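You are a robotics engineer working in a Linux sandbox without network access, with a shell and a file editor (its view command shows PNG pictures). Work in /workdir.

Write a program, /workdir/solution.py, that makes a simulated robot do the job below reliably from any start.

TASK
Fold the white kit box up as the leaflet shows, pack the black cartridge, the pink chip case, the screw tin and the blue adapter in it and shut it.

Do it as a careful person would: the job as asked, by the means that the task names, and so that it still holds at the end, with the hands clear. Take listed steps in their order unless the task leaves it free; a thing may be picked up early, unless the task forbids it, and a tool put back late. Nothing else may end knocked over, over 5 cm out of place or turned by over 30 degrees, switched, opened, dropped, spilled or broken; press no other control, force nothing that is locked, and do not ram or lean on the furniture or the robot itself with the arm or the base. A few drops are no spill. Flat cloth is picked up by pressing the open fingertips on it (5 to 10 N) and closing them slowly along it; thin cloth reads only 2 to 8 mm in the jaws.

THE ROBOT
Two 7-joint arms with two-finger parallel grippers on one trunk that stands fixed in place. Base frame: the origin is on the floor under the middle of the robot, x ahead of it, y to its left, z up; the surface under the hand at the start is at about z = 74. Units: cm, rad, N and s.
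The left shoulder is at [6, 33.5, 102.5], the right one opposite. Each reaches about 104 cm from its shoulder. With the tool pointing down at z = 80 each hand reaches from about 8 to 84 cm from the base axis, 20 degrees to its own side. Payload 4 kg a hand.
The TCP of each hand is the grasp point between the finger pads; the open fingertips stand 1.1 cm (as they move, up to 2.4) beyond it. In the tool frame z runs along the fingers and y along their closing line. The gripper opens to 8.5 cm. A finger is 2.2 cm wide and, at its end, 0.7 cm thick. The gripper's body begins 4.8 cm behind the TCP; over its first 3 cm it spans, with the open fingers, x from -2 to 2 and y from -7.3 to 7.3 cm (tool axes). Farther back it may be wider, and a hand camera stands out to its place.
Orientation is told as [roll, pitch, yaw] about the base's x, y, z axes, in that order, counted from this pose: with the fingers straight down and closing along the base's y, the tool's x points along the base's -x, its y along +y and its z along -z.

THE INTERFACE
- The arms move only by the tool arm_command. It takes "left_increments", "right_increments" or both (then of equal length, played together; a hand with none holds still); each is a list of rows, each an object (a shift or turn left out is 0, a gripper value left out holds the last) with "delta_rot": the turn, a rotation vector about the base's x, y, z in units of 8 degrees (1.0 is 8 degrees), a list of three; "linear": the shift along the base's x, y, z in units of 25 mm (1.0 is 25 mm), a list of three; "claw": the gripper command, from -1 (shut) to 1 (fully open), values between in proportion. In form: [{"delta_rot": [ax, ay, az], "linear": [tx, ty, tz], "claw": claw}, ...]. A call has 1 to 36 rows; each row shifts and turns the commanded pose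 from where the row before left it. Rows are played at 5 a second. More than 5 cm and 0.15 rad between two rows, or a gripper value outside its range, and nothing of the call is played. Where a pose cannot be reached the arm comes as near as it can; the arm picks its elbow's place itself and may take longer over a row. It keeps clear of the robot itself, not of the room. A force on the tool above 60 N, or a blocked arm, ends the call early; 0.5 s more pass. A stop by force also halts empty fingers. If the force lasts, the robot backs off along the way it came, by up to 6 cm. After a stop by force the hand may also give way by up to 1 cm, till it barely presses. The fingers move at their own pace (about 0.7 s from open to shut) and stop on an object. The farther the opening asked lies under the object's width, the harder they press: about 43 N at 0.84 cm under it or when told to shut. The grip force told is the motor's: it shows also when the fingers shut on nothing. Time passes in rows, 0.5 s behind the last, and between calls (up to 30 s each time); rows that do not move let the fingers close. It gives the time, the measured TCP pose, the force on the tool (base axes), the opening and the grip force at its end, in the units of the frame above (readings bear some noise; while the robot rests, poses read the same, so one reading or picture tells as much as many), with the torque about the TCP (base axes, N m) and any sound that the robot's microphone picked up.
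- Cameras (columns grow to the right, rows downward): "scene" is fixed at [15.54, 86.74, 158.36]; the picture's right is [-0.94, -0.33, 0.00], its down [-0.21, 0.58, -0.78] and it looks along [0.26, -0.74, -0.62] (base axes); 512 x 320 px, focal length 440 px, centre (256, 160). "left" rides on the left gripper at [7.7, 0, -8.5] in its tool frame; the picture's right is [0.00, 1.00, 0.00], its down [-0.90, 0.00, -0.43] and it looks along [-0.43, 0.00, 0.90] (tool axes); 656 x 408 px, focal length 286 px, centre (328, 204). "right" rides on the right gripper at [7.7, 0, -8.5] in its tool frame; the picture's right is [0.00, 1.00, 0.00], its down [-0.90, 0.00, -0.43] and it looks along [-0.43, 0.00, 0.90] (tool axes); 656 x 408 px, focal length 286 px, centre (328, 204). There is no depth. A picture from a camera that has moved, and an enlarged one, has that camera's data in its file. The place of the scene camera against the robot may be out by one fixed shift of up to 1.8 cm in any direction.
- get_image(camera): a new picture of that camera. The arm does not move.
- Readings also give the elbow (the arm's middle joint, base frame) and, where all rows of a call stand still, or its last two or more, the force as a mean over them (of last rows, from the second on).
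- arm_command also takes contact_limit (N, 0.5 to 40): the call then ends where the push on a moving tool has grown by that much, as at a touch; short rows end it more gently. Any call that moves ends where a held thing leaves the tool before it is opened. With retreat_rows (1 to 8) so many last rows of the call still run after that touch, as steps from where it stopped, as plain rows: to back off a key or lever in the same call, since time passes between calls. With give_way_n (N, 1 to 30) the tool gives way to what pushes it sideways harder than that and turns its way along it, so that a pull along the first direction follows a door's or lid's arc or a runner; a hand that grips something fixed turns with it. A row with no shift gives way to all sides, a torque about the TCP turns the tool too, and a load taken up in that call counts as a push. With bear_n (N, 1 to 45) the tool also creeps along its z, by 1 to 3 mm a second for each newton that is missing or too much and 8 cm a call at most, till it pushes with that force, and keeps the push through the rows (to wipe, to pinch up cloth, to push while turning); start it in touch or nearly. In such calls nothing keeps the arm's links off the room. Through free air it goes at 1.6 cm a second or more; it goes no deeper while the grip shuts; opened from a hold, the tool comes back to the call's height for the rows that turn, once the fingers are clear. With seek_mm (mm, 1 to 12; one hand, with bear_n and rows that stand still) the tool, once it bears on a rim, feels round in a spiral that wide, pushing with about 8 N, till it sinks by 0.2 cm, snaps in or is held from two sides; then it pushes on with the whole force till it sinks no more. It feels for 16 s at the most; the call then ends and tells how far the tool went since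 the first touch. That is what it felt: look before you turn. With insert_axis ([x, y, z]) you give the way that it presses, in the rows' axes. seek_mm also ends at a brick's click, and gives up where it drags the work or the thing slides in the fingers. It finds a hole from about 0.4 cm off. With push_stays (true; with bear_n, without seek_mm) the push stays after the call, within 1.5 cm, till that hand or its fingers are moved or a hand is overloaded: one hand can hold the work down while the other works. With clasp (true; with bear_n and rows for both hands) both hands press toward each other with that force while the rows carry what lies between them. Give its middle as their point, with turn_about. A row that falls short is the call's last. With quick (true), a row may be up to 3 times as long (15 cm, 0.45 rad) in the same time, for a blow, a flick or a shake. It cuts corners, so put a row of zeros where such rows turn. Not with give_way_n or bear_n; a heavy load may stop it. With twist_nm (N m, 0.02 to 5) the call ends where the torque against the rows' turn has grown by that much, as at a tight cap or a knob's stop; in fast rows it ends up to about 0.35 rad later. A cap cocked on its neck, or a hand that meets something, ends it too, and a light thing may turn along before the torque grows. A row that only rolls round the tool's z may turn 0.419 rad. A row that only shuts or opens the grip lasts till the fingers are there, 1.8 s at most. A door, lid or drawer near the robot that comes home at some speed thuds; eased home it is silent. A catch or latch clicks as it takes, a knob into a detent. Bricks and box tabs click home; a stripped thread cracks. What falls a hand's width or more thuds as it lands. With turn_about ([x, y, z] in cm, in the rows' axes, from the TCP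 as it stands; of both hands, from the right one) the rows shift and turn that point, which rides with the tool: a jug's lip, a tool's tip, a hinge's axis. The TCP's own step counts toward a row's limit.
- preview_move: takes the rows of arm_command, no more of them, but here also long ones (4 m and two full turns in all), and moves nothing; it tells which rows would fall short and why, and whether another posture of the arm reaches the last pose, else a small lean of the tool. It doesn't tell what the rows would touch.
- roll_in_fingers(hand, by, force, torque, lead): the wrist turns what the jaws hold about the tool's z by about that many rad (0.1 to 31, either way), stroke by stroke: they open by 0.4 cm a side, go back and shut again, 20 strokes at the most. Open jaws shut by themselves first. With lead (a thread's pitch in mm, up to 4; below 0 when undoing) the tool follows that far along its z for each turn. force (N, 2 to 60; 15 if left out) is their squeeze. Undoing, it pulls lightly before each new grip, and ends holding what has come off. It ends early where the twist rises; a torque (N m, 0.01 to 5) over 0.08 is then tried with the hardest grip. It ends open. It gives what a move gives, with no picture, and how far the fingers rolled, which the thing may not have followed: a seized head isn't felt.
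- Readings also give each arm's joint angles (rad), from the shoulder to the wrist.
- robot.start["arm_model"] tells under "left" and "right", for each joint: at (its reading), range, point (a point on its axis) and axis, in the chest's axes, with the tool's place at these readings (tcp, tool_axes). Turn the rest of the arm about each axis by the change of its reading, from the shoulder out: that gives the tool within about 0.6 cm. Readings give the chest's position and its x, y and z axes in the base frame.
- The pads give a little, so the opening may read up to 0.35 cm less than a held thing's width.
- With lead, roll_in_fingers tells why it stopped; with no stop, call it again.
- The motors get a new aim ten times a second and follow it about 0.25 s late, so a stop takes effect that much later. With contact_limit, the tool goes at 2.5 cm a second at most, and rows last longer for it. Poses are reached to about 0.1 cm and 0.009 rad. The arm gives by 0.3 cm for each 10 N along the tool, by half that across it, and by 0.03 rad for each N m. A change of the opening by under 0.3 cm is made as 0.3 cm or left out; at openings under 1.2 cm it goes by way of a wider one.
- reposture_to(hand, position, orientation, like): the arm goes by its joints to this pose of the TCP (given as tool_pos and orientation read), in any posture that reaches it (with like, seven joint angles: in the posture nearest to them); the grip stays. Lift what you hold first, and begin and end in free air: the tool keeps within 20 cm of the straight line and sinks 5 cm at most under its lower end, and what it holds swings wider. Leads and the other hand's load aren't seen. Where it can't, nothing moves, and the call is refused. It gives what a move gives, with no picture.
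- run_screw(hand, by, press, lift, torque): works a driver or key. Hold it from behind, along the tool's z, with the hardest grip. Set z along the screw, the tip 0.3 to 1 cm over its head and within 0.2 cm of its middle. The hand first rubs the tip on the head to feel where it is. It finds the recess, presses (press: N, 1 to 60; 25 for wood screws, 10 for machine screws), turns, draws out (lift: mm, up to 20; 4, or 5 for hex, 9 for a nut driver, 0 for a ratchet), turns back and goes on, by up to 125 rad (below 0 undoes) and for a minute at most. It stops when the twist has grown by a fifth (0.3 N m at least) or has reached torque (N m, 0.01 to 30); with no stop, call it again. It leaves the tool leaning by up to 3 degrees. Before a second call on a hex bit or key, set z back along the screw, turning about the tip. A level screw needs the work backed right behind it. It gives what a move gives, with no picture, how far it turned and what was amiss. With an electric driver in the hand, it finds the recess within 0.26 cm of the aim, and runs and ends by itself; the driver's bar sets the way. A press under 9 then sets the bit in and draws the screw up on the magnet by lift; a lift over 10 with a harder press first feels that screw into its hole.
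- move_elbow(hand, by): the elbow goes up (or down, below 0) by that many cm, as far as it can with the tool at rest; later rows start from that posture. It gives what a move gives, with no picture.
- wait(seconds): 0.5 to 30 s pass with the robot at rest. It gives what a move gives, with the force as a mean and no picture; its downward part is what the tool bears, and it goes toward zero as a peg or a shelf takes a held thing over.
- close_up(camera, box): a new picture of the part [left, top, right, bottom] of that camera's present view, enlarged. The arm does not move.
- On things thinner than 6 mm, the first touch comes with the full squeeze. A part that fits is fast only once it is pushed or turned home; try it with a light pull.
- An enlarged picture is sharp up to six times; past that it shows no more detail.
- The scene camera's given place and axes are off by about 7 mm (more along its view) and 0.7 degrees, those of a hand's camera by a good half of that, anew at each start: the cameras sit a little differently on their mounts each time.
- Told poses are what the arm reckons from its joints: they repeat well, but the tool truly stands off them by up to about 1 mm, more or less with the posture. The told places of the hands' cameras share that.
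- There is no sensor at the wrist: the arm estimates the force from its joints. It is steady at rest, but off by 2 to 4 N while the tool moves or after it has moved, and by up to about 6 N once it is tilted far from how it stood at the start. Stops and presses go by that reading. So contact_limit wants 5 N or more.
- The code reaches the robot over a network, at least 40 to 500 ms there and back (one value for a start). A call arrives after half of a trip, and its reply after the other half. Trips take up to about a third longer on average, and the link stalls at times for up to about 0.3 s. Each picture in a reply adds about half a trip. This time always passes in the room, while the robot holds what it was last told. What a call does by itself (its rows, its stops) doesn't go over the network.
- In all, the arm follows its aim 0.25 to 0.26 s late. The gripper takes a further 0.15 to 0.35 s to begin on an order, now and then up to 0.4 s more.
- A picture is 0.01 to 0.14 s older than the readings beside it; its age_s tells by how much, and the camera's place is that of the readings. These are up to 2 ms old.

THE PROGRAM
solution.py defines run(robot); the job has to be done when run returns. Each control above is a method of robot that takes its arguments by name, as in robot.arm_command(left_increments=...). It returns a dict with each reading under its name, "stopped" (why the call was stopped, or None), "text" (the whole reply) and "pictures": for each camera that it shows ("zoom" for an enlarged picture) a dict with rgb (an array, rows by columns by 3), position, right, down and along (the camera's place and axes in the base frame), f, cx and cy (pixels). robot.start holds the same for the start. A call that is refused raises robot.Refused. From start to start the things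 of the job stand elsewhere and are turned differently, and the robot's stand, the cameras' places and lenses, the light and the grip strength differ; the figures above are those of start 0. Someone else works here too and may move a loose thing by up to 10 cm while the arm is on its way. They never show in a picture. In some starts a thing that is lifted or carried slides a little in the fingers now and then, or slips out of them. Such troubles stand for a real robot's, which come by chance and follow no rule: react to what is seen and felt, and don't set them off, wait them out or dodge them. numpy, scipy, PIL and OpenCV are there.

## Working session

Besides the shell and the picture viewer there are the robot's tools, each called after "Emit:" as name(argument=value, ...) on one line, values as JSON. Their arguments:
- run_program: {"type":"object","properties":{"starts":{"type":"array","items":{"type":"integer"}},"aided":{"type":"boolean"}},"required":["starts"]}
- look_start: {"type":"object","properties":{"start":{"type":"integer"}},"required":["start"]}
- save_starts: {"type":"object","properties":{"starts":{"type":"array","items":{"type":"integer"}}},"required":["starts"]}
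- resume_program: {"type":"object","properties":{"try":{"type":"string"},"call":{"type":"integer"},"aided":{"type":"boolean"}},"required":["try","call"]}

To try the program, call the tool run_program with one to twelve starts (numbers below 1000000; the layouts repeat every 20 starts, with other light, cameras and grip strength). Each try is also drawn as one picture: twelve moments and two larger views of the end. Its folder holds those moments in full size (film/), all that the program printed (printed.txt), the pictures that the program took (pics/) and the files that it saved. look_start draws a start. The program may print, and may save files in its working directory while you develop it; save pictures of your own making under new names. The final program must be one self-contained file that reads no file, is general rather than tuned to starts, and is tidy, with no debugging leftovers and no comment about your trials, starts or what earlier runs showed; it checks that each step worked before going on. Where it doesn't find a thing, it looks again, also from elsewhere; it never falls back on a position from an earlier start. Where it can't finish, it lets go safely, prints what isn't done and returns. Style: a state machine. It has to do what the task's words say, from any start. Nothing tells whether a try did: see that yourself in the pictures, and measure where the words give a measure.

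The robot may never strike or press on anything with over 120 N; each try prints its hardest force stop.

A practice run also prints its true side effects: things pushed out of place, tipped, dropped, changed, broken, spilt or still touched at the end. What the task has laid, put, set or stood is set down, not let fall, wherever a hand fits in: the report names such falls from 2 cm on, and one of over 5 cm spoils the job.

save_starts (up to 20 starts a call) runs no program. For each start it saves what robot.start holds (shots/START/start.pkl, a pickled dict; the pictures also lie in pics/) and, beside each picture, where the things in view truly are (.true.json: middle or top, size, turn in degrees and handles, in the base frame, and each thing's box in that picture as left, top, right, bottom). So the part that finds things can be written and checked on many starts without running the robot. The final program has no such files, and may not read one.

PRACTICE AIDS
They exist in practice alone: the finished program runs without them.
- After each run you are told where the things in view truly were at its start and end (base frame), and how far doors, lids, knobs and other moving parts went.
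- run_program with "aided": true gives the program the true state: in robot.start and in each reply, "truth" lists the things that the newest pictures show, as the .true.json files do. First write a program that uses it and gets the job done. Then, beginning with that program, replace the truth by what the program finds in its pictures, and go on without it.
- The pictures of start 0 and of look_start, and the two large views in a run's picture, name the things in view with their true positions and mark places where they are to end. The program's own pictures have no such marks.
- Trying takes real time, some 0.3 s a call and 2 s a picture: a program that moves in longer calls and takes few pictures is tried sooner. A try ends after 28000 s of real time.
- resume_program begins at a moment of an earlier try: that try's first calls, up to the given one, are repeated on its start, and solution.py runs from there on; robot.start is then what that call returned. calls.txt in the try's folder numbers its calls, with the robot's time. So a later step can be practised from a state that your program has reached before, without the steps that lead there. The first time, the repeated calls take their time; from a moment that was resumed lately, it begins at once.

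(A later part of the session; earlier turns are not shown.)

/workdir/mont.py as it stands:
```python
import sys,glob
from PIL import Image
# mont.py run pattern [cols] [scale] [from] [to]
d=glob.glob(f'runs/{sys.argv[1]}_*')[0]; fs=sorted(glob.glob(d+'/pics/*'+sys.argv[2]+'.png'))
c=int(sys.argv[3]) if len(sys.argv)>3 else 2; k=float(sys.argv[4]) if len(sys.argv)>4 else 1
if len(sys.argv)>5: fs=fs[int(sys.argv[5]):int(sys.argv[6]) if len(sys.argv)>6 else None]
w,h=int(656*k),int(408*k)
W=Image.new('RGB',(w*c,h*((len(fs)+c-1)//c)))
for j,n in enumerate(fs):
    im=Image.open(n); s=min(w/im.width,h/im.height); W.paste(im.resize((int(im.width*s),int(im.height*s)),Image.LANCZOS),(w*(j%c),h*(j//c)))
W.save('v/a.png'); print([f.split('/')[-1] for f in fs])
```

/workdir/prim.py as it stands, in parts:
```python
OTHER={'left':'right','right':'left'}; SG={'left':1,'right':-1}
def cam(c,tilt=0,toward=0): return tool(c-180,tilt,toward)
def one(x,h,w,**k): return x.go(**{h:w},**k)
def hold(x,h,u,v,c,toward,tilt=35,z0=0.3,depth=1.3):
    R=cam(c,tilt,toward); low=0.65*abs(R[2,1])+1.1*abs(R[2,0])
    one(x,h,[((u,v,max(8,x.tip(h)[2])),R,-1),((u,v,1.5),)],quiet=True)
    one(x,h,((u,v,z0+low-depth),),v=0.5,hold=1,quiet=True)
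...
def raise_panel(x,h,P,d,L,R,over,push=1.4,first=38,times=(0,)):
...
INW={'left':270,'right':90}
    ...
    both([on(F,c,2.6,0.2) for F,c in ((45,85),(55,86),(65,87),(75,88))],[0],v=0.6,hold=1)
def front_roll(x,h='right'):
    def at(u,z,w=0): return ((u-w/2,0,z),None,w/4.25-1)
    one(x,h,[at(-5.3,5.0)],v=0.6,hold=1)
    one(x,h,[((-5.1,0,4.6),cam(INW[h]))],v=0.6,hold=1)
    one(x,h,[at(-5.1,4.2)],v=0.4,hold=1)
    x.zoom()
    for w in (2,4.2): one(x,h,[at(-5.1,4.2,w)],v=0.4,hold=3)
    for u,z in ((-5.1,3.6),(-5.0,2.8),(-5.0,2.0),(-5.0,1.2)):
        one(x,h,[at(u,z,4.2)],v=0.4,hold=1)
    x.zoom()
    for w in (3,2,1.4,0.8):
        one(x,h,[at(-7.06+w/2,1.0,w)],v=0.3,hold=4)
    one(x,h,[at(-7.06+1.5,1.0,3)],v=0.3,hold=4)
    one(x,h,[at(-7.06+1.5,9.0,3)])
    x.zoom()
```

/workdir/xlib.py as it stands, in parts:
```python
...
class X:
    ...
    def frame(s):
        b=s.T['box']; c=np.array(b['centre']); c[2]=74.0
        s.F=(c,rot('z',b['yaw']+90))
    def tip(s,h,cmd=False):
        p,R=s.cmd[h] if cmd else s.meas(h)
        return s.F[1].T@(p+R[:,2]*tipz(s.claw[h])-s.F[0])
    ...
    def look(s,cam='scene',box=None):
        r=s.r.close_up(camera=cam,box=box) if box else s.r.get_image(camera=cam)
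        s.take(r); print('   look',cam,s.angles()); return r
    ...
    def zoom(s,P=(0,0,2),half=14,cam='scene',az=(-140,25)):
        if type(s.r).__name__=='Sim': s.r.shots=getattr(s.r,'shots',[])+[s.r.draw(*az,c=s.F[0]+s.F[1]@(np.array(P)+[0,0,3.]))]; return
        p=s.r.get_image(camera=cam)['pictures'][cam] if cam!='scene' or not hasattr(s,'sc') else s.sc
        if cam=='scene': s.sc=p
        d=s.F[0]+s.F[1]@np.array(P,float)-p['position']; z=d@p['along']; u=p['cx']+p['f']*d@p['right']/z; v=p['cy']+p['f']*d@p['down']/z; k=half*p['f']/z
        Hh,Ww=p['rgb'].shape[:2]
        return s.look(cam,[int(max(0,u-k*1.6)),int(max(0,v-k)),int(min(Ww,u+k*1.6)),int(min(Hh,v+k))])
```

Emit:
resume_program(try="014_start2", call=43, aided=true)

```text
start 2: the program ran to its end; ended at 209 s after 32 calls; force stops 0; side effects: kit box is still touched; picture: runs/020_start2/film.png
truly, at the start (base frame, cm): white kit box middle [40.0, 1.7, 74.1], turned -70.0 degrees; black cartridge middle [42.4, 26.7, 74.9], turned -58.0 degrees; white kit box inside top [40.1, 1.7, 74.3], turned -70.0 degrees; pink chip case middle [55.3, 27.5, 75.0], turned -51.0 degrees; screw tin middle [43.1, -23.8, 75.0], turned 172.0 degrees; blue adapter middle [32.4, -21.6, 74.8], turned 5.0 degrees; white kit box right side middle [43.6, -8.5, 74.1], turned to 0.0 degrees (shut 90.0, open 0.0); white kit box right back ear middle [52.6, -5.3, 74.1], turned to 0.0 degrees (shut 90.0, open 0.0); white kit box right front ear middle [34.4, -11.8, 74.1], turned to -0.0 degrees (shut 90.0, open 0.0); joystick cover middle [44.5, -38.0, 76.3], turned -88.0 degrees; white kit box right lid wing middle [61.1, -1.2, 74.1], turned to 0.0 degrees (shut 90.0, open 0.0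); white kit box left back ear middle [45.3, 15.0, 74.1], turned to 0.0 degrees (shut 90.0, open 0.0); white kit box left lid wing middle [54.5, 17.3, 74.1], turned to 0.0 degrees (shut 90.0, open 0.0); white kit box back wall middle [49.0, 4.9, 74.1], turned to -0.0 degrees (shut 90.0, open 0.0); white kit box left side middle [36.3, 11.9, 74.1], turned to 0.0 degrees (shut 90.0, open 0.0); fire button middle [32.5, -34.5, 75.4], turned -90.0 degrees
truly, at the end (base frame, cm): white kit box middle [40.2, 1.4, 74.1], turned -70.0 degrees; black cartridge middle [42.4, 26.7, 74.9], turned -58.0 degrees; white kit box inside top [40.3, 1.5, 74.3], turned -70.0 degrees; pink chip case middle [55.3, 27.5, 75.0], turned -51.0 degrees; screw tin middle [43.1, -23.8, 75.0], turned 172.0 degrees; blue adapter middle [32.4, -21.6, 74.8], turned 5.0 degrees; white kit box back wall middle [49.2, 4.7, 74.1], turned to 0.0 degrees (shut 90.0, open 0.0); white kit box inner wall middle [32.5, -1.3, 79.5], turned to 34.0 degrees (shut 90.0, open 0.0); white kit box left back ear middle [44.9, 10.0, 76.5], turned to 82.4 degrees (shut 90.0, open 0.0); white kit box right back ear middle [49.4, -2.2, 76.5], turned to 81.2 degrees (shut 90.0, open 0.0); white kit box wall top middle [30.8, -2.0, 77.9], turned to 57.4 degrees (shut 90.0, open 0.0); white kit box front wall middle [31.9, -1.6, 75.9], turned to 52.3 degrees (shut 90.0, open 0.0); white kit box left side middle [37.2, 9.7, 76.3], turned to 84.5 degrees (shut 90.0, open 0.0); white kit box right side middle [43.2, -6.9, 76.3], turned to 83.8 degrees (shut 90.0, open 0.0); white kit box left front ear middle [31.1, 4.7, 76.5], turned to 83.0 degrees (shut 90.0, open 0.0); white kit box lid middle [57.7, 7.7, 74.2], turned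 to 0.0 degrees (shut 90.0, open 0.0)
truly, parts that move: white kit box right side turns from 90 (shut) to 0 (open) degrees: 0 at the start, 0 to 91.8 on the way, 83.8 at the end; white kit box right back ear turns from 90 (shut) to 0 (open) degrees: 0 at the start, 0 to 81.3 on the way, 81.2 at the end; white kit box right front ear turns from 90 (shut) to 0 (open) degrees: -0 at the start, -0 to 113.3 on the way, 82.5 at the end; white kit box right lid wing turns from 90 (shut) to 0 (open) degrees: 0 at the start, 0 to 0 on the way, 0 at the end; white kit box left back ear turns from 90 (shut) to 0 (open) degrees: 0 at the start, 0 to 82.5 on the way, 82.4 at the end; white kit box left lid wing turns from 90 (shut) to 0 (open) degrees: 0 at the start, 0 to 0 on the way, 0 at the end; white kit box back wall turns from 90 (shut) to 0 (open) degrees: -0 at the start, -0 to 0.2 on the way, 0 at the end; white kit box left side turns from 90 (shut) to 0 (open) degrees: 0 at the start, 0 to 90 on the way, 84.5 at the end
   look scene SL=77 SR=78 fl=83 fr=82 bl=82 br=81 box(40.1 1.7 74.1 y-70 t0)
#7 L[3.6 -0.1 0.4|8 4 27] R[-16.0 -0.1 3.7|-8 -0 4] F=2 T=31 I=15 box(0.2 -0.2 0.1 y-70 t0)
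#8 L[3.6 -0.2 0.4|2 5 28] R[-18.9 -0.0 -0.0|-0 -0 1] F=-0 T=12 I=0
#10 L[3.6 -0.2 0.4|8 4 27] R[-15.5 -0.0 2.5|-7 -1 5] T=43 I=14
#11 L[3.6 -0.2 0.4|6 4 27] R[-12.9 0.0 4.0|-4 -1 3] F=9 T=68
#12 L[3.6 -0.2 0.4|5 4 27] R[-10.5 0.0 5.7|-3 0 3] F=37 T=71 I=9
#13 L[3.6 -0.2 0.4|2 5 28] R[-6.4 0.0 5.9|-1 -0 4] fl=96 fr=94 F=79 T=69
#14 R[-5.1 -0.0 5.2|-0 1 7] SL=82 SR=82 fl=114 fr=112 F=92
#15 R[-4.8 0.1 5.0|2 0 8] SL=83 SR=84 T=71
#16 R[-4.8 0.1 4.9|1 0 13] 
   look scene T=73
#18 R[-5.8 0.1 4.7|0 1 11|w2.05] SL=86 SR=86 T=76 I=10
#19 R[-7.0 0.1 4.5|-0 3 7|w4.29] SL=89 SR=88 fl=92 fr=111 F=91 T=82
#20 R[-6.9 0.1 4.0|1 -0 8|w4.31] SR=92 fr=103 T=92 box(0.1 -0.3 0.1 y-70 t0)
#21 R[-6.3 0.1 3.6|5 -2 14|w4.6] fr=102 I=13
#22 R[-6.5 0.1 2.5|5 1 8|w4.69] SR=90 fl=89 fr=89 F=87 T=90 I=48
#23 R[-6.4 0.1 1.7|5 1 8|w4.75] SL=90 F=88 T=98 I=56
   look scene 
#25 R[-6.0 0.1 1.7|8 -0 12|w3.72] I=60
#26 R[-6.1 0.1 1.8|8 0 12|w3.56] 
#27 R[-6.1 0.1 1.8|8 1 12|w3.56] 
#28 R[-6.1 0.1 1.8|8 0 12|w3.52] 
  ! ['stopped in row 4 (right hand): the held thing left the tool; the commanded pose is now the measured one']
#29 R[-6.0 0.1 1.9|1 -1 3|w3.32] T=96 I=55
#30 R[-7.3 -0.0 8.8|0 1 1|w3.04] SL=85 SR=84 fl=83 fr=82 F=52 T=57 I=34 box(-0.0 -0.3 0.1 y-70 t0)
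   look scene
```

```bash
cd /workdir && python3 mont.py 020 zoom 2 0.9
```

```text
['086_zoom.png', '094_zoom.png', '102_zoom.png']
```

View /workdir/v/a.png

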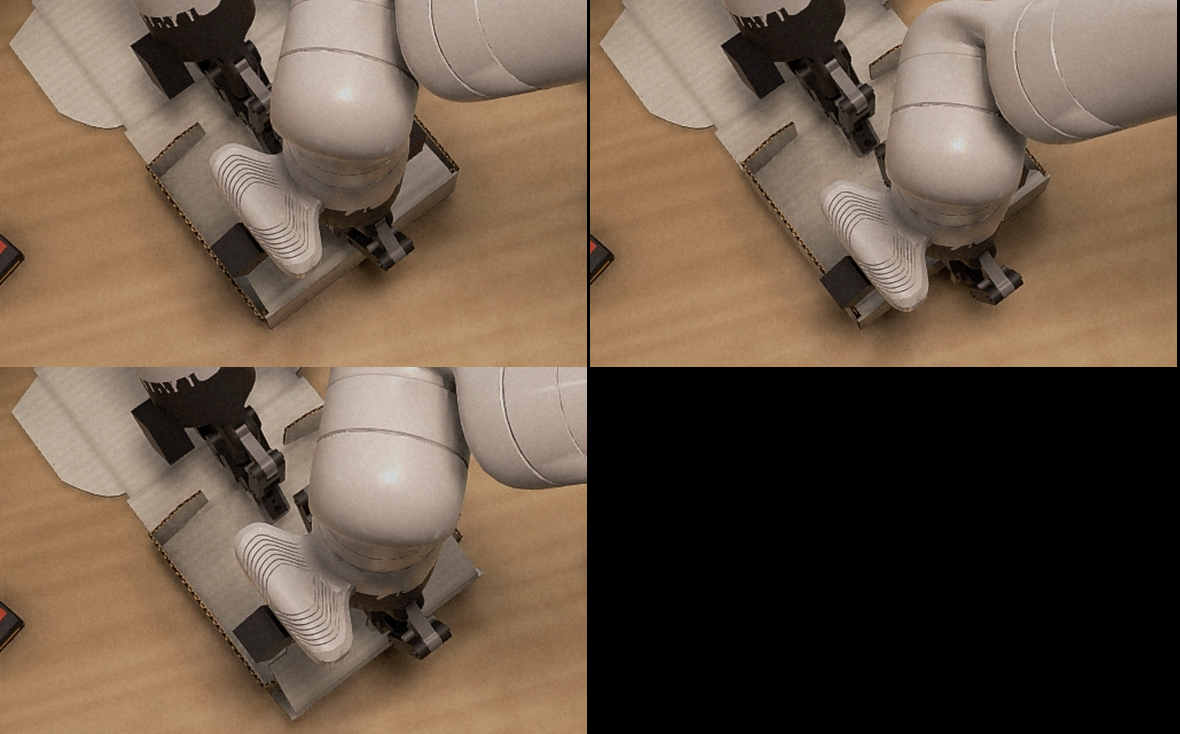

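```bash
cd /workdir && python3 - <<'E'
s=open('prim.py').read()
i=s.index("def front_roll")
s=s[:i]+'''def front_roll(x,h='right'):
    def at(u,z,w=0): return ((u-w/2,0,z),None,w/4.25-1)
    one(x,h,[((-5.7,0,5.3),cam(INW[h]))],v=0.6,hold=1)
    one(x,h,[at(-5.6,4.8),at(-5.6,4.2)],v=0.4,hold=3)
    for w in (2,4.2): one(x,h,[at(-5.6,4.2,w)],v=0.4,hold=3)
    for u,z in ((-5.2,3.2),(-4.6,2.2),(-4.0,1.2),(-4.0,0.4)):
        one(x,h,[at(u,z,4.2)],v=0.4,hold=1)
    for w in (3.2,2.4,1.6,0.8,0):
        one(x,h,[at(-7.2+w/2,0.4,w)],v=0.3,hold=4); print(x.s[h+'_grip_force'])
    one(x,h,[at(-7.06+1.5,0.5,3)],v=0.3,hold=4)
    one(x,h,[at(-7.06+1.5,9.0,3)])
    x.zoom()
'''
open('prim.py','w').write(s)
E
cat > e.py <<'E'
def run(robot):
    x=X(robot); x.look(); x.frame()
    front_roll(x)
E
./mk e.py; sed -n 54,60p runs/020_start2/calls.txt
```

```text
54 168.9 s arm_command
55 171.1 s arm_command
56 173.6 s arm_command
57 175.2 s arm_command
58 179.0 s arm_command
59 180.2 s arm_command
60 180.5 s get_image
```

Emit:
resume_program(try="020_start2", call=56, aided=true)

```text
start 2: the program ran to its end; ended at 205 s after 18 calls; force stops 0; side effects: kit box is still touched; kit box front is still touched; kit box inner is still touched; kit box back is still touched; picture: runs/021_start2/film.png
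truly, at the start (base frame, cm): white kit box middle [40.0, 1.7, 74.1], turned -70.0 degrees; black cartridge middle [42.4, 26.7, 74.9], turned -58.0 degrees; white kit box inside top [40.1, 1.7, 74.3], turned -70.0 degrees; pink chip case middle [55.3, 27.5, 75.0], turned -51.0 degrees; screw tin middle [43.1, -23.8, 75.0], turned 172.0 degrees; blue adapter middle [32.4, -21.6, 74.8], turned 5.0 degrees; white kit box right side middle [43.6, -8.5, 74.1], turned to 0.0 degrees (shut 90.0, open 0.0); white kit box right back ear middle [52.6, -5.3, 74.1], turned to 0.0 degrees (shut 90.0, open 0.0); white kit box right front ear middle [34.4, -11.8, 74.1], turned to -0.0 degrees (shut 90.0, open 0.0); joystick cover middle [44.5, -38.0, 76.3], turned -88.0 degrees; white kit box right lid wing middle [61.1, -1.2, 74.1], turned to 0.0 degrees (shut 90.0, open 0.0); white kit box left back ear middle [45.3, 15.0, 74.1], turned to 0.0 degrees (shut 90.0, open 0.0); white kit box left lid wing middle [54.5, 17.3, 74.1], turned to 0.0 degrees (shut 90.0, open 0.0); white kit box back wall middle [49.0, 4.9, 74.1], turned to -0.0 degrees (shut 90.0, open 0.0); white kit box left side middle [36.3, 11.9, 74.1], turned to 0.0 degrees (shut 90.0, open 0.0); fire button middle [32.5, -34.5, 75.4], turned -90.0 degrees
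truly, at the end (base frame, cm): white kit box middle [37.7, 0.5, 78.6], turned -70.0 degrees; black cartridge middle [42.4, 26.7, 74.9], turned -58.0 degrees; white kit box inside top [37.9, 0.6, 78.7], turned -70.0 degrees; pink chip case middle [55.3, 27.5, 75.0], turned -51.0 degrees; blue adapter middle [32.4, -21.6, 74.8], turned 5.0 degrees; white kit box inner wall middle [34.3, -0.7, 86.1], turned to 73.6 degrees (shut 90.0, open 0.0); white kit box front wall middle [32.0, -1.5, 84.8], turned to 61.3 degrees (shut 90.0, open 0.0); white kit box wall top middle [32.5, -1.4, 87.2], turned to 47.8 degrees (shut 90.0, open 0.0); white kit box back wall middle [45.6, 3.4, 74.4], turned to 27.3 degrees (shut 90.0, open 0.0); white kit box left front ear middle [31.2, 4.5, 84.4], turned to 87.2 degrees (shut 90.0, open 0.0); white kit box right back ear middle [46.8, -2.9, 76.4], turned to 81.3 degrees (shut 90.0, open 0.0); white kit box left back ear middle [42.6, 8.9, 76.4], turned to 82.1 degrees (shut 90.0, open 0.0); white kit box lid middle [54.1, 6.4, 74.1], turned to 5.8 degrees (shut 90.0, open 0.0); white kit box left side middle [35.9, 9.1, 80.4], turned to 88.9 degrees (shut 90.0, open 0.0); white kit box right side middle [41.8, -7.3, 80.4], turned to 88.8 degrees (shut 90.0, open 0.0); white kit box right lid wing middle [57.7, -2.8, 74.2], turned to 0.1 degrees (shut 90.0, open 0.0)
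truly, parts that move: white kit box right side turns from 90 (shut) to 0 (open) degrees: 0 at the start, 0 to 90.1 on the way, 88.8 at the end; white kit box right back ear turns from 90 (shut) to 0 (open) degrees: 0 at the start, 0 to 81.3 on the way, 81.3 at the end; white kit box right front ear turns from 90 (shut) to 0 (open) degrees: -0 at the start, -0 to 103.6 on the way, 87.1 at the end; white kit box right lid wing turns from 90 (shut) to 0 (open) degrees: 0 at the start, 0 to 0.1 on the way, 0.1 at the end; white kit box left back ear turns from 90 (shut) to 0 (open) degrees: 0 at the start, 0 to 82.5 on the way, 82.1 at the end; white kit box left lid wing turns from 90 (shut) to 0 (open) degrees: 0 at the start, 0 to 0 on the way, 0 at the end; white kit box back wall turns from 90 (shut) to 0 (open) degrees: -0 at the start, -0 to 27.3 on the way, 27.3 at the end; white kit box left side turns from 90 (shut) to 0 (open) degrees: 0 at the start, 0 to 90.2 on the way, 88.9 at the end
   look scene SL=78 SR=78 fl=96 fr=94 bl=82 br=81 F=79 T=69 I=8 box(40.3 1.6 74.1 y-70 t0)
#2 R[-5.6 0.2 5.4|-0 2 7] SL=79 SR=80 fl=105 fr=104 F=85 box(0.0 0.0 0.1 y-70 t0)
#3 R[-5.4 0.2 4.6|1 1 9] SL=89 SR=89 fl=103 fr=102 T=87
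#4 R[-6.2 0.1 4.5|3 1 9|w2.11] SL=90 SR=90 fl=89 fr=89 F=74 T=96 I=10
#5 R[-7.4 0.1 4.4|2 1 8|w4.31] I=12
#6 R[-6.5 0.1 3.9|5 -1 17|w4.69] T=91 I=19 box(-0.0 -0.1 0.1 y-70 t0)
#7 R[-6.2 0.1 2.7|2 -1 12|w4.75] F=80 T=55 I=75
  ! ['stopped in row 4 (right hand): the held thing left the tool; the commanded pose is now the measured one']
#8 R[-5.9 0.0 1.2|0 1 2|w4.29] F=84 T=76 I=54
#9 R[-6.1 0.0 0.4|2 -0 2|w4.31] F=83 T=72 I=58
#10 R[-7.1 -0.1 0.3|3 1 1|w4.0] SL=89 SR=89 T=62 I=71 box(-1.1 -0.1 0.2 y-70 t0)
14.0
#11 R[-7.2 -0.0 0.3|2 1 1|w3.92] T=57 I=77 box(-1.2 -0.1 0.2 y-70 t0)
17.8
#12 R[-7.2 -0.0 0.2|2 1 1|w3.92] T=56 I=79
17.2
#13 R[-7.2 -0.0 0.3|1 1 1|w3.87] T=54 I=81 box(-1.2 -0.1 0.2 y-70 t1)
16.7
#14 R[-7.2 -0.0 0.3|1 1 1|w3.87] T=53 I=82
16.3
#15 R[-7.1 -0.0 0.4|-1 2 0|w3.85]  box(-1.0 -0.1 0.3 y-70 t1)
#16 R[-6.9 -0.1 8.7|6 -1 -8|w4.4] fl=87 fr=87 F=62 T=48 I=74 B=27 L=6 box(-2.8 -0.1 4.6 y-70 t33)
   look scene
```

```bash
cd /workdir
python3 - <<'E'
s=open('prim.py').read()
i=s.index("def front_roll")
s=s[:i]+'''def front_roll(x,h='right'):
    o=OTHER[h]; H0=x.tip(o,True)
    def go(P,p,**k): x.go(**{h:[((u+1.1,0,z),) for u,z in P],o:[(H0+[p,0,-0.3*(p>0.5)],)]},**k)
    go([(-7.2,5.2),(-7.2,4.3)],0,v=0.5,hold=2)
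    go([(-7.2,4.45),(-4.7,4.4)],0,v=0.6,hold=1)
    go([(-4.3,3.2)],0,v=0.5,hold=1)
    go([(-4.4,2.0)],0.2,v=0.5,hold=1)
    go([(-4.9,1.1)],0.4,v=0.5,hold=1)
    go([(-5.4,0.6)],0.6,v=0.5,hold=4)
    go([(-6.2,0.7)],1.0,v=0.3,hold=3)
    go([(-7.0,0.9)],1.5,v=0.3,hold=3)
    go([(-7.8,1.0)],2.0,v=0.3,hold=3)
    go([(-8.6,1.0)],2.4,v=0.3,hold=3)
    go([(-5.5,1.0)],0,v=0.5,hold=1)
    go([(-5,7.0)],0,v=1,hold=1)
    x.zoom()
'''
open('prim.py','w').write(s)
E
./mk e.py
```

```text
(no output)
```

Emit:
resume_program(try="020_start2", call=56, aided=true)

```text
start 2: the program ran to its end; ended at 198 s after 15 calls; force stops 0; side effects: kit box is still touched; picture: runs/022_start2/film.png
truly, at the start (base frame, cm): white kit box middle [40.0, 1.7, 74.1], turned -70.0 degrees; black cartridge middle [42.4, 26.7, 74.9], turned -58.0 degrees; white kit box inside top [40.1, 1.7, 74.3], turned -70.0 degrees; pink chip case middle [55.3, 27.5, 75.0], turned -51.0 degrees; screw tin middle [43.1, -23.8, 75.0], turned 172.0 degrees; blue adapter middle [32.4, -21.6, 74.8], turned 5.0 degrees; white kit box right side middle [43.6, -8.5, 74.1], turned to 0.0 degrees (shut 90.0, open 0.0); white kit box right back ear middle [52.6, -5.3, 74.1], turned to 0.0 degrees (shut 90.0, open 0.0); white kit box right front ear middle [34.4, -11.8, 74.1], turned to -0.0 degrees (shut 90.0, open 0.0); joystick cover middle [44.5, -38.0, 76.3], turned -88.0 degrees; white kit box right lid wing middle [61.1, -1.2, 74.1], turned to 0.0 degrees (shut 90.0, open 0.0); white kit box left back ear middle [45.3, 15.0, 74.1], turned to 0.0 degrees (shut 90.0, open 0.0); white kit box left lid wing middle [54.5, 17.3, 74.1], turned to 0.0 degrees (shut 90.0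, open 0.0); white kit box back wall middle [49.0, 4.9, 74.1], turned to -0.0 degrees (shut 90.0, open 0.0); white kit box left side middle [36.3, 11.9, 74.1], turned to 0.0 degrees (shut 90.0, open 0.0); fire button middle [32.5, -34.5, 75.4], turned -90.0 degrees
truly, at the end (base frame, cm): white kit box middle [40.2, 1.5, 74.1], turned -70.0 degrees; black cartridge middle [42.4, 26.7, 74.9], turned -58.0 degrees; white kit box inside top [40.3, 1.5, 74.3], turned -70.0 degrees; pink chip case middle [55.3, 27.5, 75.0], turned -51.0 degrees; screw tin middle [43.1, -23.8, 75.0], turned 172.0 degrees; blue adapter middle [32.4, -21.6, 74.8], turned 5.0 degrees; white kit box back wall middle [49.2, 4.7, 74.2], turned to 0.6 degrees (shut 90.0, open 0.0); white kit box wall top middle [33.5, -0.9, 78.6], turned to 69.7 degrees (shut 90.0, open 0.0); white kit box right back ear middle [49.3, -1.9, 76.3], turned to 81.2 degrees (shut 90.0, open 0.0); white kit box left back ear middle [45.0, 9.8, 76.3], turned to 82.4 degrees (shut 90.0, open 0.0); white kit box inner wall middle [33.9, -0.8, 76.6], turned to 108.6 degrees (shut 90.0, open 0.0); white kit box front wall middle [33.2, -1.0, 76.3], turned to 89.7 degrees (shut 90.0, open 0.0); white kit box right front ear middle [35.5, -6.5, 76.3], turned to 89.6 degrees (shut 90.0, open 0.0); white kit box left front ear middle [31.5, 4.7, 76.3], turned to 89.6 degrees (shut 90.0, open 0.0); white kit box right side middle [43.1, -6.7, 76.3], turned to 90.1 degrees (shut 90.0, open 0.0); white kit box left side middle [37.2, 9.6, 76.3], turned to 90.2 degrees (shut 90.0, open 0.0)
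truly, parts that move: white kit box right side turns from 90 (shut) to 0 (open) degrees: 0 at the start, 0 to 90.7 on the way, 90.1 at the end; white kit box right back ear turns from 90 (shut) to 0 (open) degrees: 0 at the start, 0 to 81.3 on the way, 81.2 at the end; white kit box right front ear turns from 90 (shut) to 0 (open) degrees: -0 at the start, -0 to 101 on the way, 89.6 at the end; white kit box right lid wing turns from 90 (shut) to 0 (open) degrees: 0 at the start, 0 to 0 on the way, 0 at the end; white kit box left back ear turns from 90 (shut) to 0 (open) degrees: 0 at the start, 0 to 82.5 on the way, 82.4 at the end; white kit box left lid wing turns from 90 (shut) to 0 (open) degrees: 0 at the start, 0 to 0 on the way, 0 at the end; white kit box back wall turns from 90 (shut) to 0 (open) degrees: -0 at the start, -0 to 0.6 on the way, 0.6 at the end; white kit box left side turns from 90 (shut) to 0 (open) degrees: 0 at the start, 0 to 90.7 on the way, 90.2 at the end
   look scene SL=78 SR=78 fl=96 fr=94 bl=82 br=81 F=79 T=69 I=8 box(40.3 1.6 74.1 y-70 t0)
#2 L[3.4 -0.0 0.4|2 4 28] R[-5.8 0.1 4.6|1 -0 10] SL=88 SR=88 fl=100 fr=99 F=83 T=88 box(0.0 0.0 0.1 y-70 t0)
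#3 L[3.4 -0.0 0.4|2 4 28] R[-3.7 0.1 4.5|-4 -0 9] fr=101 F=91 T=84
#4 L[3.4 -0.0 0.4|2 4 28] R[-3.1 0.1 3.3|-1 2 7] SL=91 SR=91 fl=94 fr=94 T=98 I=16
#5 L[3.4 -0.0 0.4|-1 3 28] R[-3.1 0.0 2.1|1 0 7] fl=93 fr=92 I=34
#6 L[3.4 -0.1 0.4|-4 5 28] R[-3.5 0.1 1.2|1 1 5] fl=91 fr=91 I=50
#7 L[3.4 -0.1 0.4|-6 6 34] R[-3.8 0.1 0.8|3 1 7] fl=90 fr=90 I=56
#8 L[3.4 -0.1 0.4|-11 6 35] R[-4.1 0.0 0.9|13 -1 5] F=88 T=97 I=61
#9 L[3.5 -0.1 0.4|-17 5 35] R[-4.6 0.1 1.3|16 -1 4] T=86 I=78 box(-0.0 -0.1 0.1 y-70 t0)
#10 L[3.9 -0.2 0.4|-20 4 34] R[-5.0 0.1 1.4|21 -0 5] T=75 I=94
#11 L[4.3 -0.3 0.4|-21 1 34] R[-5.5 0.1 1.5|29 1 4] F=90 T=70 I=108
#12 L[4.2 -0.3 0.4|11 -3 25] R[-4.3 -0.0 0.8|-1 -0 0] 
#13 L[4.1 -0.3 0.4|10 -3 25] R[-3.9 -0.1 6.8|-2 -0 2]  box(-0.1 -0.1 0.1 y-70 t0)
   look scene
```

```bash
cd /workdir
cat > e.py <<'E'
def run(robot):
    x=X(robot); x.look(); x.frame()
    x.go(left=[((4,0,3),)],right=((-7.0,0,5.5),))
    for z in (4.8,4.4,4.0,3.6):
        x.go(right=((-7.0,0,z),),v=0.3,hold=2)
    print(x.s['text'][-300:])
    x.go(right=((-7.0,0,8),))
    x.go(left=((6,16,14),cam(270)),right=((-4,-3,14),cam(0)))
    x.look('right'); x.look('left'); x.zoom(); print(x.T.keys()); print({k:v for k,v in x.T['inner wall'].items()}); print(x.T['box'])
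E
./mk e.py
```

```text
(no output)
```

Emit:
resume_program(try="022_start2", call=69, aided=true)

```text
start 2: the program ran to its end; ended at 214 s after 12 calls; force stops 0; side effects: none; picture: runs/023_start2/film.png
truly, at the start (base frame, cm): white kit box middle [40.0, 1.7, 74.1], turned -70.0 degrees; black cartridge middle [42.4, 26.7, 74.9], turned -58.0 degrees; white kit box inside top [40.1, 1.7, 74.3], turned -70.0 degrees; pink chip case middle [55.3, 27.5, 75.0], turned -51.0 degrees; screw tin middle [43.1, -23.8, 75.0], turned 172.0 degrees; blue adapter middle [32.4, -21.6, 74.8], turned 5.0 degrees; white kit box right side middle [43.6, -8.5, 74.1], turned to 0.0 degrees (shut 90.0, open 0.0); white kit box right back ear middle [52.6, -5.3, 74.1], turned to 0.0 degrees (shut 90.0, open 0.0); white kit box right front ear middle [34.4, -11.8, 74.1], turned to -0.0 degrees (shut 90.0, open 0.0); joystick cover middle [44.5, -38.0, 76.3], turned -88.0 degrees; white kit box right lid wing middle [61.1, -1.2, 74.1], turned to 0.0 degrees (shut 90.0, open 0.0); white kit box left back ear middle [45.3, 15.0, 74.1], turned to 0.0 degrees (shut 90.0, open 0.0); white kit box left lid wing middle [54.5, 17.3, 74.1], turned to 0.0 degrees (shut 90.0, open 0.0); white kit box back wall middle [49.0, 4.9, 74.1], turned to -0.0 degrees (shut 90.0, open 0.0); white kit box left side middle [36.3, 11.9, 74.1], turned to 0.0 degrees (shut 90.0, open 0.0); fire button middle [32.5, -34.5, 75.4], turned -90.0 degrees
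truly, at the end (base frame, cm): white kit box middle [39.3, 1.6, 74.1], turned -70.0 degrees; black cartridge middle [42.4, 26.7, 74.9], turned -58.0 degrees; white kit box inside top [39.4, 1.7, 74.3], turned -70.0 degrees; pink chip case middle [55.3, 27.5, 75.0], turned -51.0 degrees; screw tin middle [43.1, -23.8, 75.0], turned 172.0 degrees; blue adapter middle [32.4, -21.6, 74.8], turned 5.0 degrees; white kit box wall top middle [32.6, -0.7, 78.6], turned to 70.3 degrees (shut 90.0, open 0.0); white kit box inner wall middle [33.0, -0.6, 76.6], turned to 107.4 degrees (shut 90.0, open 0.0); white kit box right front ear middle [34.6, -6.4, 76.4], turned to 89.5 degrees (shut 90.0, open 0.0); white kit box front wall middle [32.3, -0.8, 76.3], turned to 89.6 degrees (shut 90.0, open 0.0); white kit box right side middle [42.2, -6.6, 76.3], turned to 88.2 degrees (shut 90.0, open 0.0); white kit box left side middle [36.4, 9.9, 76.3], turned to 88.2 degrees (shut 90.0, open 0.0); white kit box left back ear middle [44.1, 10.0, 76.4], turned to 82.4 degrees (shut 90.0, open 0.0); white kit box left front ear middle [30.6, 4.9, 76.4], turned to 89.5 degrees (shut 90.0, open 0.0); white kit box right back ear middle [48.4, -1.8, 76.4], turned to 81.2 degrees (shut 90.0, open 0.0); white kit box left lid wing middle [53.8, 17.2, 74.2], turned to 0.0 degrees (shut 90.0, open 0.0)
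truly, parts that move: white kit box right side turns from 90 (shut) to 0 (open) degrees: 0 at the start, 0 to 90.7 on the way, 88.2 at the end; white kit box right back ear turns from 90 (shut) to 0 (open) degrees: 0 at the start, 0 to 81.3 on the way, 81.2 at the end; white kit box right front ear turns from 90 (shut) to 0 (open) degrees: -0 at the start, -0 to 101 on the way, 89.5 at the end; white kit box right lid wing turns from 90 (shut) to 0 (open) degrees: 0 at the start, 0 to 0 on the way, 0 at the end; white kit box left back ear turns from 90 (shut) to 0 (open) degrees: 0 at the start, 0 to 82.5 on the way, 82.4 at the end; white kit box left lid wing turns from 90 (shut) to 0 (open) degrees: 0 at the start, 0 to 0 on the way, 0 at the end; white kit box back wall turns from 90 (shut) to 0 (open) degrees: -0 at the start, -0 to 0.6 on the way, 0 at the end; white kit box left side turns from 90 (shut) to 0 (open) degrees: 0 at the start, 0 to 90.7 on the way, 88.2 at the end
   look scene SL=90 SR=90 fl=90 fr=90 bl=82 br=81 F=90 T=70 I=109 box(40.2 1.5 74.1 y-70 t0)
#2 L[3.2 0.4 1.5|2 0 -1] R[-6.9 0.0 5.5|1 -0 1]  box(-0.8 0.4 0.1 y-70 t0)
#3 R[-6.9 0.0 4.8|-0 1 1] 
#4 R[-6.9 0.0 4.8|-2 -0 9] 
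#5 R[-6.9 0.0 4.8|-4 -2 18] I=108
#6 R[-6.9 0.0 4.7|-5 -3 25] SL=88 SR=88
p_force: 11.1
right_joint angles: [0.405, 0.719, -0.681, 1.883, 0.637, 0.771, 2.049]
right_elbow: [31.51, -22.79, 134.4]
right joints allow a turn about the tool's z of: [6.283, -1.396]
chest position: [-0.03, 0.0, 102.47]
chest axes: [[1.0, 0.0, 0.0003], [0.0, 1.0, 0.0001], [-0.0003, -0.0001, 1.0]]
#7 R[-6.9 0.1 8.0|-1 -1 1] 
#8 L[5.1 16.4 12.4|-0 -1 -2] R[-4.0 -3.0 14.0|-0 -2 1] 
   look right 
   look left 
   look scene 
dict_keys(['box', 'black cartridge', 'inside', 'pink chip case', 'screw tin', 'blue adapter', 'back wall', 'wall top', 'right back ear', 'left back ear', 'inner wall', 'front wall', 'right front ear', 'left front ear', 'right side', 'left side', 'left lid wing'])
{'name': 'white kit box inner wall', 'centre': [33.0, -0.6, 76.6], 'handles': [[33.0, -0.6, 75.3]], 'moves': 'turns', 'axis': [-0.33, 0.94, 0.0], 'pivot': [32.9, -0.6, 78.7], 'now': 107.4, 'shut_open': [90.0, 0.0]}
{'name': 'white kit box', 'centre': [39.3, 1.6, 74.1], 'size': [17.3, 14.8, 0.3], 'yaw': -70.0, 'tilt': 0, 'foot_top_z': [74.0, 74.3]}
```

```bash
cd /workdir && python3 mont.py 023 '' 2 1 && grep -n "box" runs/023_start2/printed.txt | head -3 >/dev/null; ls runs/023_start2 runs/023_start2/pics | head -30; grep -il "click" runs/*/printed.txt
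```

```text
['100_scene.png', '109_right.png', '110_left.png', '111_scene.png', '112_zoom.png']
runs/023_start2:
calls.txt
film
film.png
pics
printed.txt
solution.py

runs/023_start2/pics:
100_scene.json
100_scene.png
109_right.json
109_right.png
110_left.json
110_left.png
111_scene.json
111_scene.png
112_zoom.json
112_zoom.png
```

View /workdir/v/a.png

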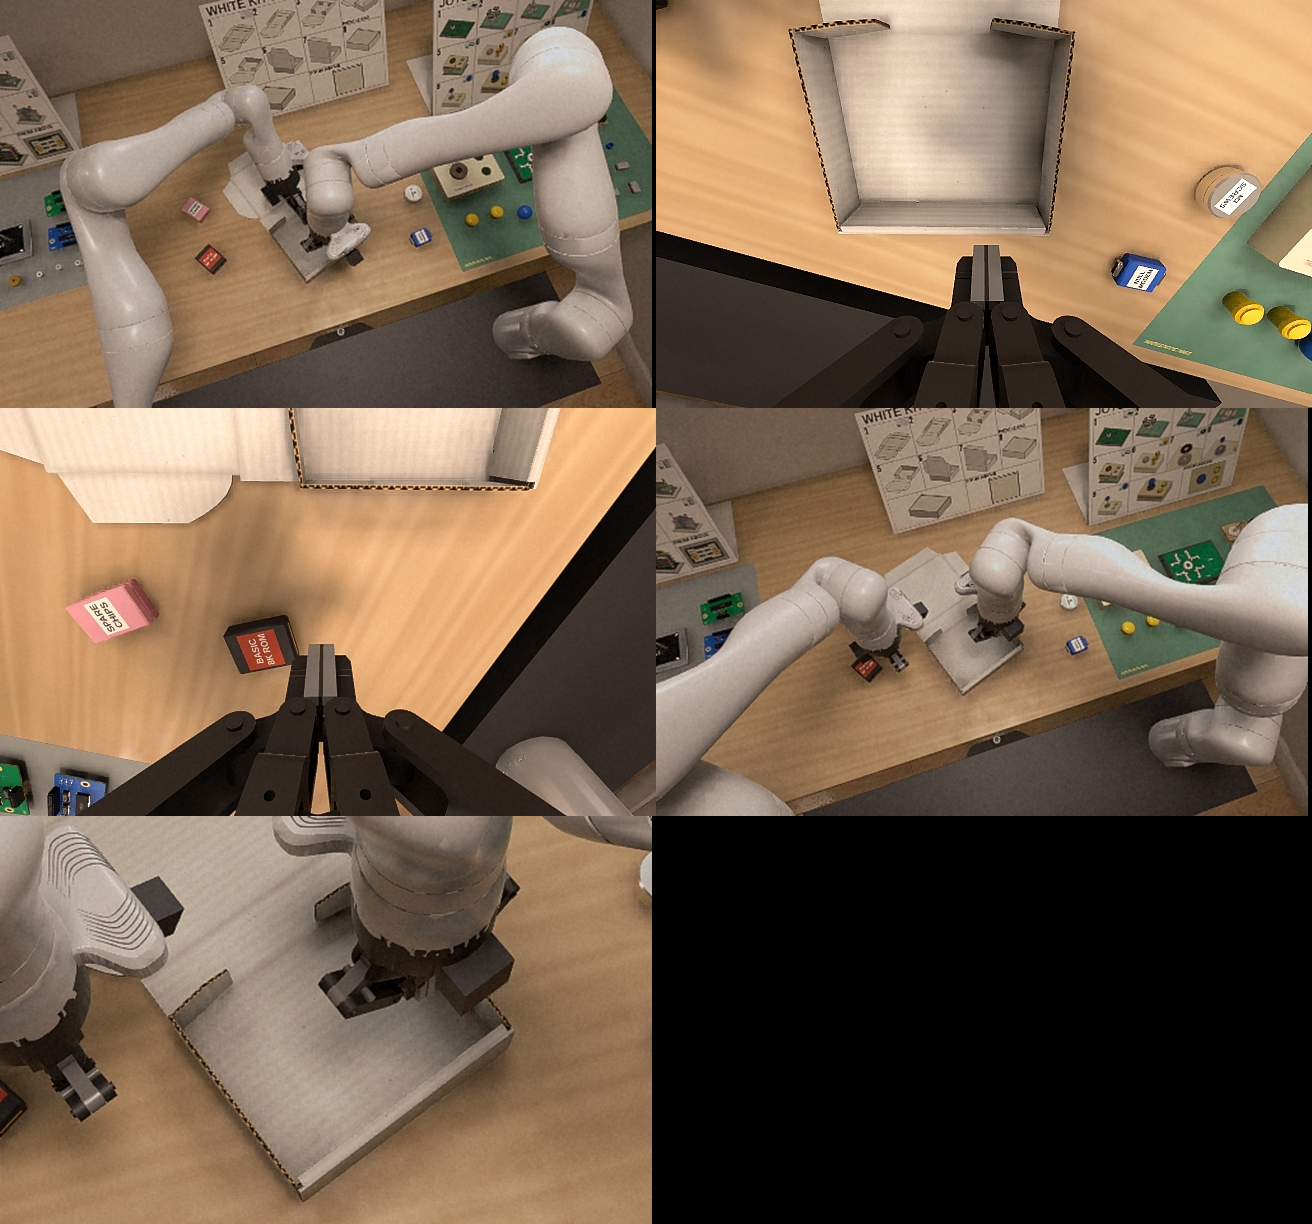

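```bash
cd /workdir && python3 - <<'E'
s=open('prim.py').read()
i=s.index("def front_roll")
s=s[:i]+'''def front_roll(x,h='right'):
    o=OTHER[h]; H0=x.tip(o,True)
    def go(P,p,lean=0,**k): x.go(**{h:[((u+1.1,0,z-0.019*lean),cam(180,lean,0)) for u,z in P],o:[(H0+[p,0,-0.4*(p>0.5)],)]},**k)
    go([(-7.2,5.2),(-7.2,4.3)],0,v=0.5,hold=2)
    go([(-7.2,4.45),(-4.7,4.4),(-4.3,3.2),(-4.4,2.0)],0.1,v=0.6,hold=1)
    go([(-4.9,1.1),(-5.4,0.7)],0.6,v=0.5,hold=4)
    go([(-6.2,0.8)],0.9,4,v=0.3,hold=3)
    go([(-7.0,0.9)],1.2,8,v=0.3,hold=3)
    go([(-7.8,1.0)],1.5,8,v=0.3,hold=3)
    go([(-8.3,1.0)],1.7,8,v=0.3,hold=3)
    go([(-8.8,1.0)],1.8,8,v=0.3,hold=3)
    go([(-5.5,1.0)],0.3,8,v=0.5,hold=1)
    go([(-5,7.0),(-8.1,5.5)],0.3,v=1,hold=1)
    go([(-8.1,3.8)],0.3,v=0.3,hold=3)
    go([(-8.1,8)],0.3,v=1)
'''
open('prim.py','w').write(s)
E
cat > e.py <<'E'
def run(robot):
    x=X(robot); x.look(); x.frame()
    front_roll(x)
E
./mk e.py
```

```text
(no output)
```

Emit:
resume_program(try="020_start2", call=56, aided=true)

```text
start 2: the program ran to its end; ended at 201 s after 13 calls; force stops 0; side effects: kit box is still touched; picture: runs/024_start2/film.png
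truly, at the start (base frame, cm): white kit box middle [40.0, 1.7, 74.1], turned -70.0 degrees; black cartridge middle [42.4, 26.7, 74.9], turned -58.0 degrees; white kit box inside top [40.1, 1.7, 74.3], turned -70.0 degrees; pink chip case middle [55.3, 27.5, 75.0], turned -51.0 degrees; screw tin middle [43.1, -23.8, 75.0], turned 172.0 degrees; blue adapter middle [32.4, -21.6, 74.8], turned 5.0 degrees; white kit box right side middle [43.6, -8.5, 74.1], turned to 0.0 degrees (shut 90.0, open 0.0); white kit box right back ear middle [52.6, -5.3, 74.1], turned to 0.0 degrees (shut 90.0, open 0.0); white kit box right front ear middle [34.4, -11.8, 74.1], turned to -0.0 degrees (shut 90.0, open 0.0); joystick cover middle [44.5, -38.0, 76.3], turned -88.0 degrees; white kit box right lid wing middle [61.1, -1.2, 74.1], turned to 0.0 degrees (shut 90.0, open 0.0); white kit box left back ear middle [45.3, 15.0, 74.1], turned to 0.0 degrees (shut 90.0, open 0.0); white kit box left lid wing middle [54.5, 17.3, 74.1], turned to 0.0 degrees (shut 90.0, open 0.0); white kit box back wall middle [49.0, 4.9, 74.1], turned to -0.0 degrees (shut 90.0, open 0.0); white kit box left side middle [36.3, 11.9, 74.1], turned to 0.0 degrees (shut 90.0, open 0.0); fire button middle [32.5, -34.5, 75.4], turned -90.0 degrees
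truly, at the end (base frame, cm): white kit box middle [40.3, 1.5, 74.1], turned -70.0 degrees; black cartridge middle [42.4, 26.7, 74.9], turned -58.0 degrees; white kit box inside top [40.5, 1.5, 74.3], turned -70.0 degrees; pink chip case middle [55.3, 27.5, 75.0], turned -51.0 degrees; screw tin middle [43.1, -23.8, 75.0], turned 172.0 degrees; blue adapter middle [32.4, -21.6, 74.8], turned 5.0 degrees; white kit box back wall middle [49.3, 4.7, 74.1], turned to 0.3 degrees (shut 90.0, open 0.0); white kit box wall top middle [33.6, -0.9, 78.5], turned to 88.4 degrees (shut 90.0, open 0.0); white kit box right back ear middle [49.4, -1.9, 76.3], turned to 81.3 degrees (shut 90.0, open 0.0); white kit box left back ear middle [45.2, 9.8, 76.3], turned to 82.4 degrees (shut 90.0, open 0.0); white kit box inner wall middle [34.0, -0.8, 76.4], turned to 90.7 degrees (shut 90.0, open 0.0); white kit box front wall middle [33.3, -1.0, 76.3], turned to 89.3 degrees (shut 90.0, open 0.0); white kit box left front ear middle [31.6, 4.7, 76.3], turned to 89.5 degrees (shut 90.0, open 0.0); white kit box right side middle [43.2, -6.7, 76.3], turned to 90.2 degrees (shut 90.0, open 0.0); white kit box left side middle [37.4, 9.6, 76.3], turned to 90.3 degrees (shut 90.0, open 0.0); white kit box right front ear middle [35.6, -6.5, 76.3], turned to 89.5 degrees (shut 90.0, open 0.0)
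truly, parts that move: white kit box right side turns from 90 (shut) to 0 (open) degrees: 0 at the start, 0 to 90.6 on the way, 90.2 at the end; white kit box right back ear turns from 90 (shut) to 0 (open) degrees: 0 at the start, 0 to 81.3 on the way, 81.3 at the end; white kit box right front ear turns from 90 (shut) to 0 (open) degrees: -0 at the start, -0 to 98.7 on the way, 89.5 at the end; white kit box right lid wing turns from 90 (shut) to 0 (open) degrees: 0 at the start, 0 to 0 on the way, 0 at the end; white kit box left back ear turns from 90 (shut) to 0 (open) degrees: 0 at the start, 0 to 82.5 on the way, 82.4 at the end; white kit box left lid wing turns from 90 (shut) to 0 (open) degrees: 0 at the start, 0 to 0 on the way, 0 at the end; white kit box back wall turns from 90 (shut) to 0 (open) degrees: -0 at the start, -0 to 0.3 on the way, 0.3 at the end; white kit box left side turns from 90 (shut) to 0 (open) degrees: 0 at the start, 0 to 90.6 on the way, 90.3 at the end
   look scene SL=78 SR=78 fl=96 fr=94 bl=82 br=81 F=79 T=69 I=8 box(40.3 1.6 74.1 y-70 t0)
#2 L[3.4 -0.0 0.4|2 4 28] R[-5.8 0.1 4.6|1 -0 10] SL=88 SR=88 fl=100 fr=99 F=83 T=88 box(0.0 0.0 0.1 y-70 t0)
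#3 L[3.4 -0.0 0.4|-0 5 28] R[-3.1 0.0 2.1|1 -0 5] SL=91 SR=91 fl=93 fr=93 F=91 T=98 I=35
#4 L[3.4 -0.0 0.4|-6 6 36] R[-3.8 0.1 0.9|4 -1 8] fl=90 fr=90 I=56
#5 L[3.4 -0.1 0.4|-11 7 37] R[-4.1 0.0 0.9|12 1 3] F=88 T=97 I=61
#6 L[3.4 -0.1 0.4|-14 7 37] R[-4.6 0.0 1.1|18 -3 4] T=85 I=78 box(-0.0 -0.1 0.1 y-70 t0)
#7 L[3.5 -0.1 0.4|-17 8 38] R[-5.2 -0.0 1.2|19 -1 3] T=72 I=100
#8 L[3.5 -0.2 0.4|-18 6 37] R[-5.6 -0.0 1.2|21 -1 4] F=90 T=74 I=106
#9 L[3.5 -0.1 0.4|-19 6 38] R[-5.6 -0.0 1.2|28 -1 1] T=76 I=105
  ! ['heard: click, click']
#10 L[3.5 -0.2 0.4|-1 2 27] R[-4.4 -0.0 0.7|-0 -1 1] T=80 I=99
#11 L[3.5 -0.2 0.4|-1 2 27] R[-7.0 -0.0 5.3|2 2 1] 
#12 L[3.5 -0.2 0.4|-1 2 27] R[-6.9 0.0 4.5|-1 -5 22] T=88 I=91
#13 L[3.5 -0.2 0.4|-1 2 27] R[-7.1 -0.0 7.8|-1 -1 1]
```

```bash
cd /workdir
cat >> prim.py <<'E'
def wings(x,over=168):
    for h in ('right','left'):
        s=SG[h]; o=OTHER[h]
        x.go(**{o:((19,-s*12,12),cam(INW[o])),h:((19,s*14,12),cam(180))},quiet=True)
        hold(x,o,20,-s*1.5,INW[o],-s*90,32)
        raise_panel(x,h,(20,s*8.22),(0,s),3.5,cam(180),over,times=(3,))
        x.go(**{o:[((20,-s*1.5,7),),((19,-s*12,12),cam(INW[o]))]})
def flap(x,h='right',over=185):
    o=OTHER[h]
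    x.go(**{o:((10,SG[o]*8,12),cam(INW[o])),h:((28,SG[h]*10,12),cam(INW[h]))},quiet=True)
    hold(x,o,16.5,0,INW[o],180,32)
    raise_panel(x,h,(25.51,0),(1,0),3.44,cam(INW[h]),over,times=(3,))
    x.go(**{o:[((16.5,0,8),),((8,SG[o]*8,12),cam(INW[o]))]})
E
cat > e.py <<'E'
def run(robot):
    x=X(robot); x.look(); x.frame()
    x.go(left=[((3.5,0,8),)]); x.look(); x.frame()
    wings(x); flap(x); x.zoom((15,0,2))
E
./mk e.py
```

```text
(no output)
```

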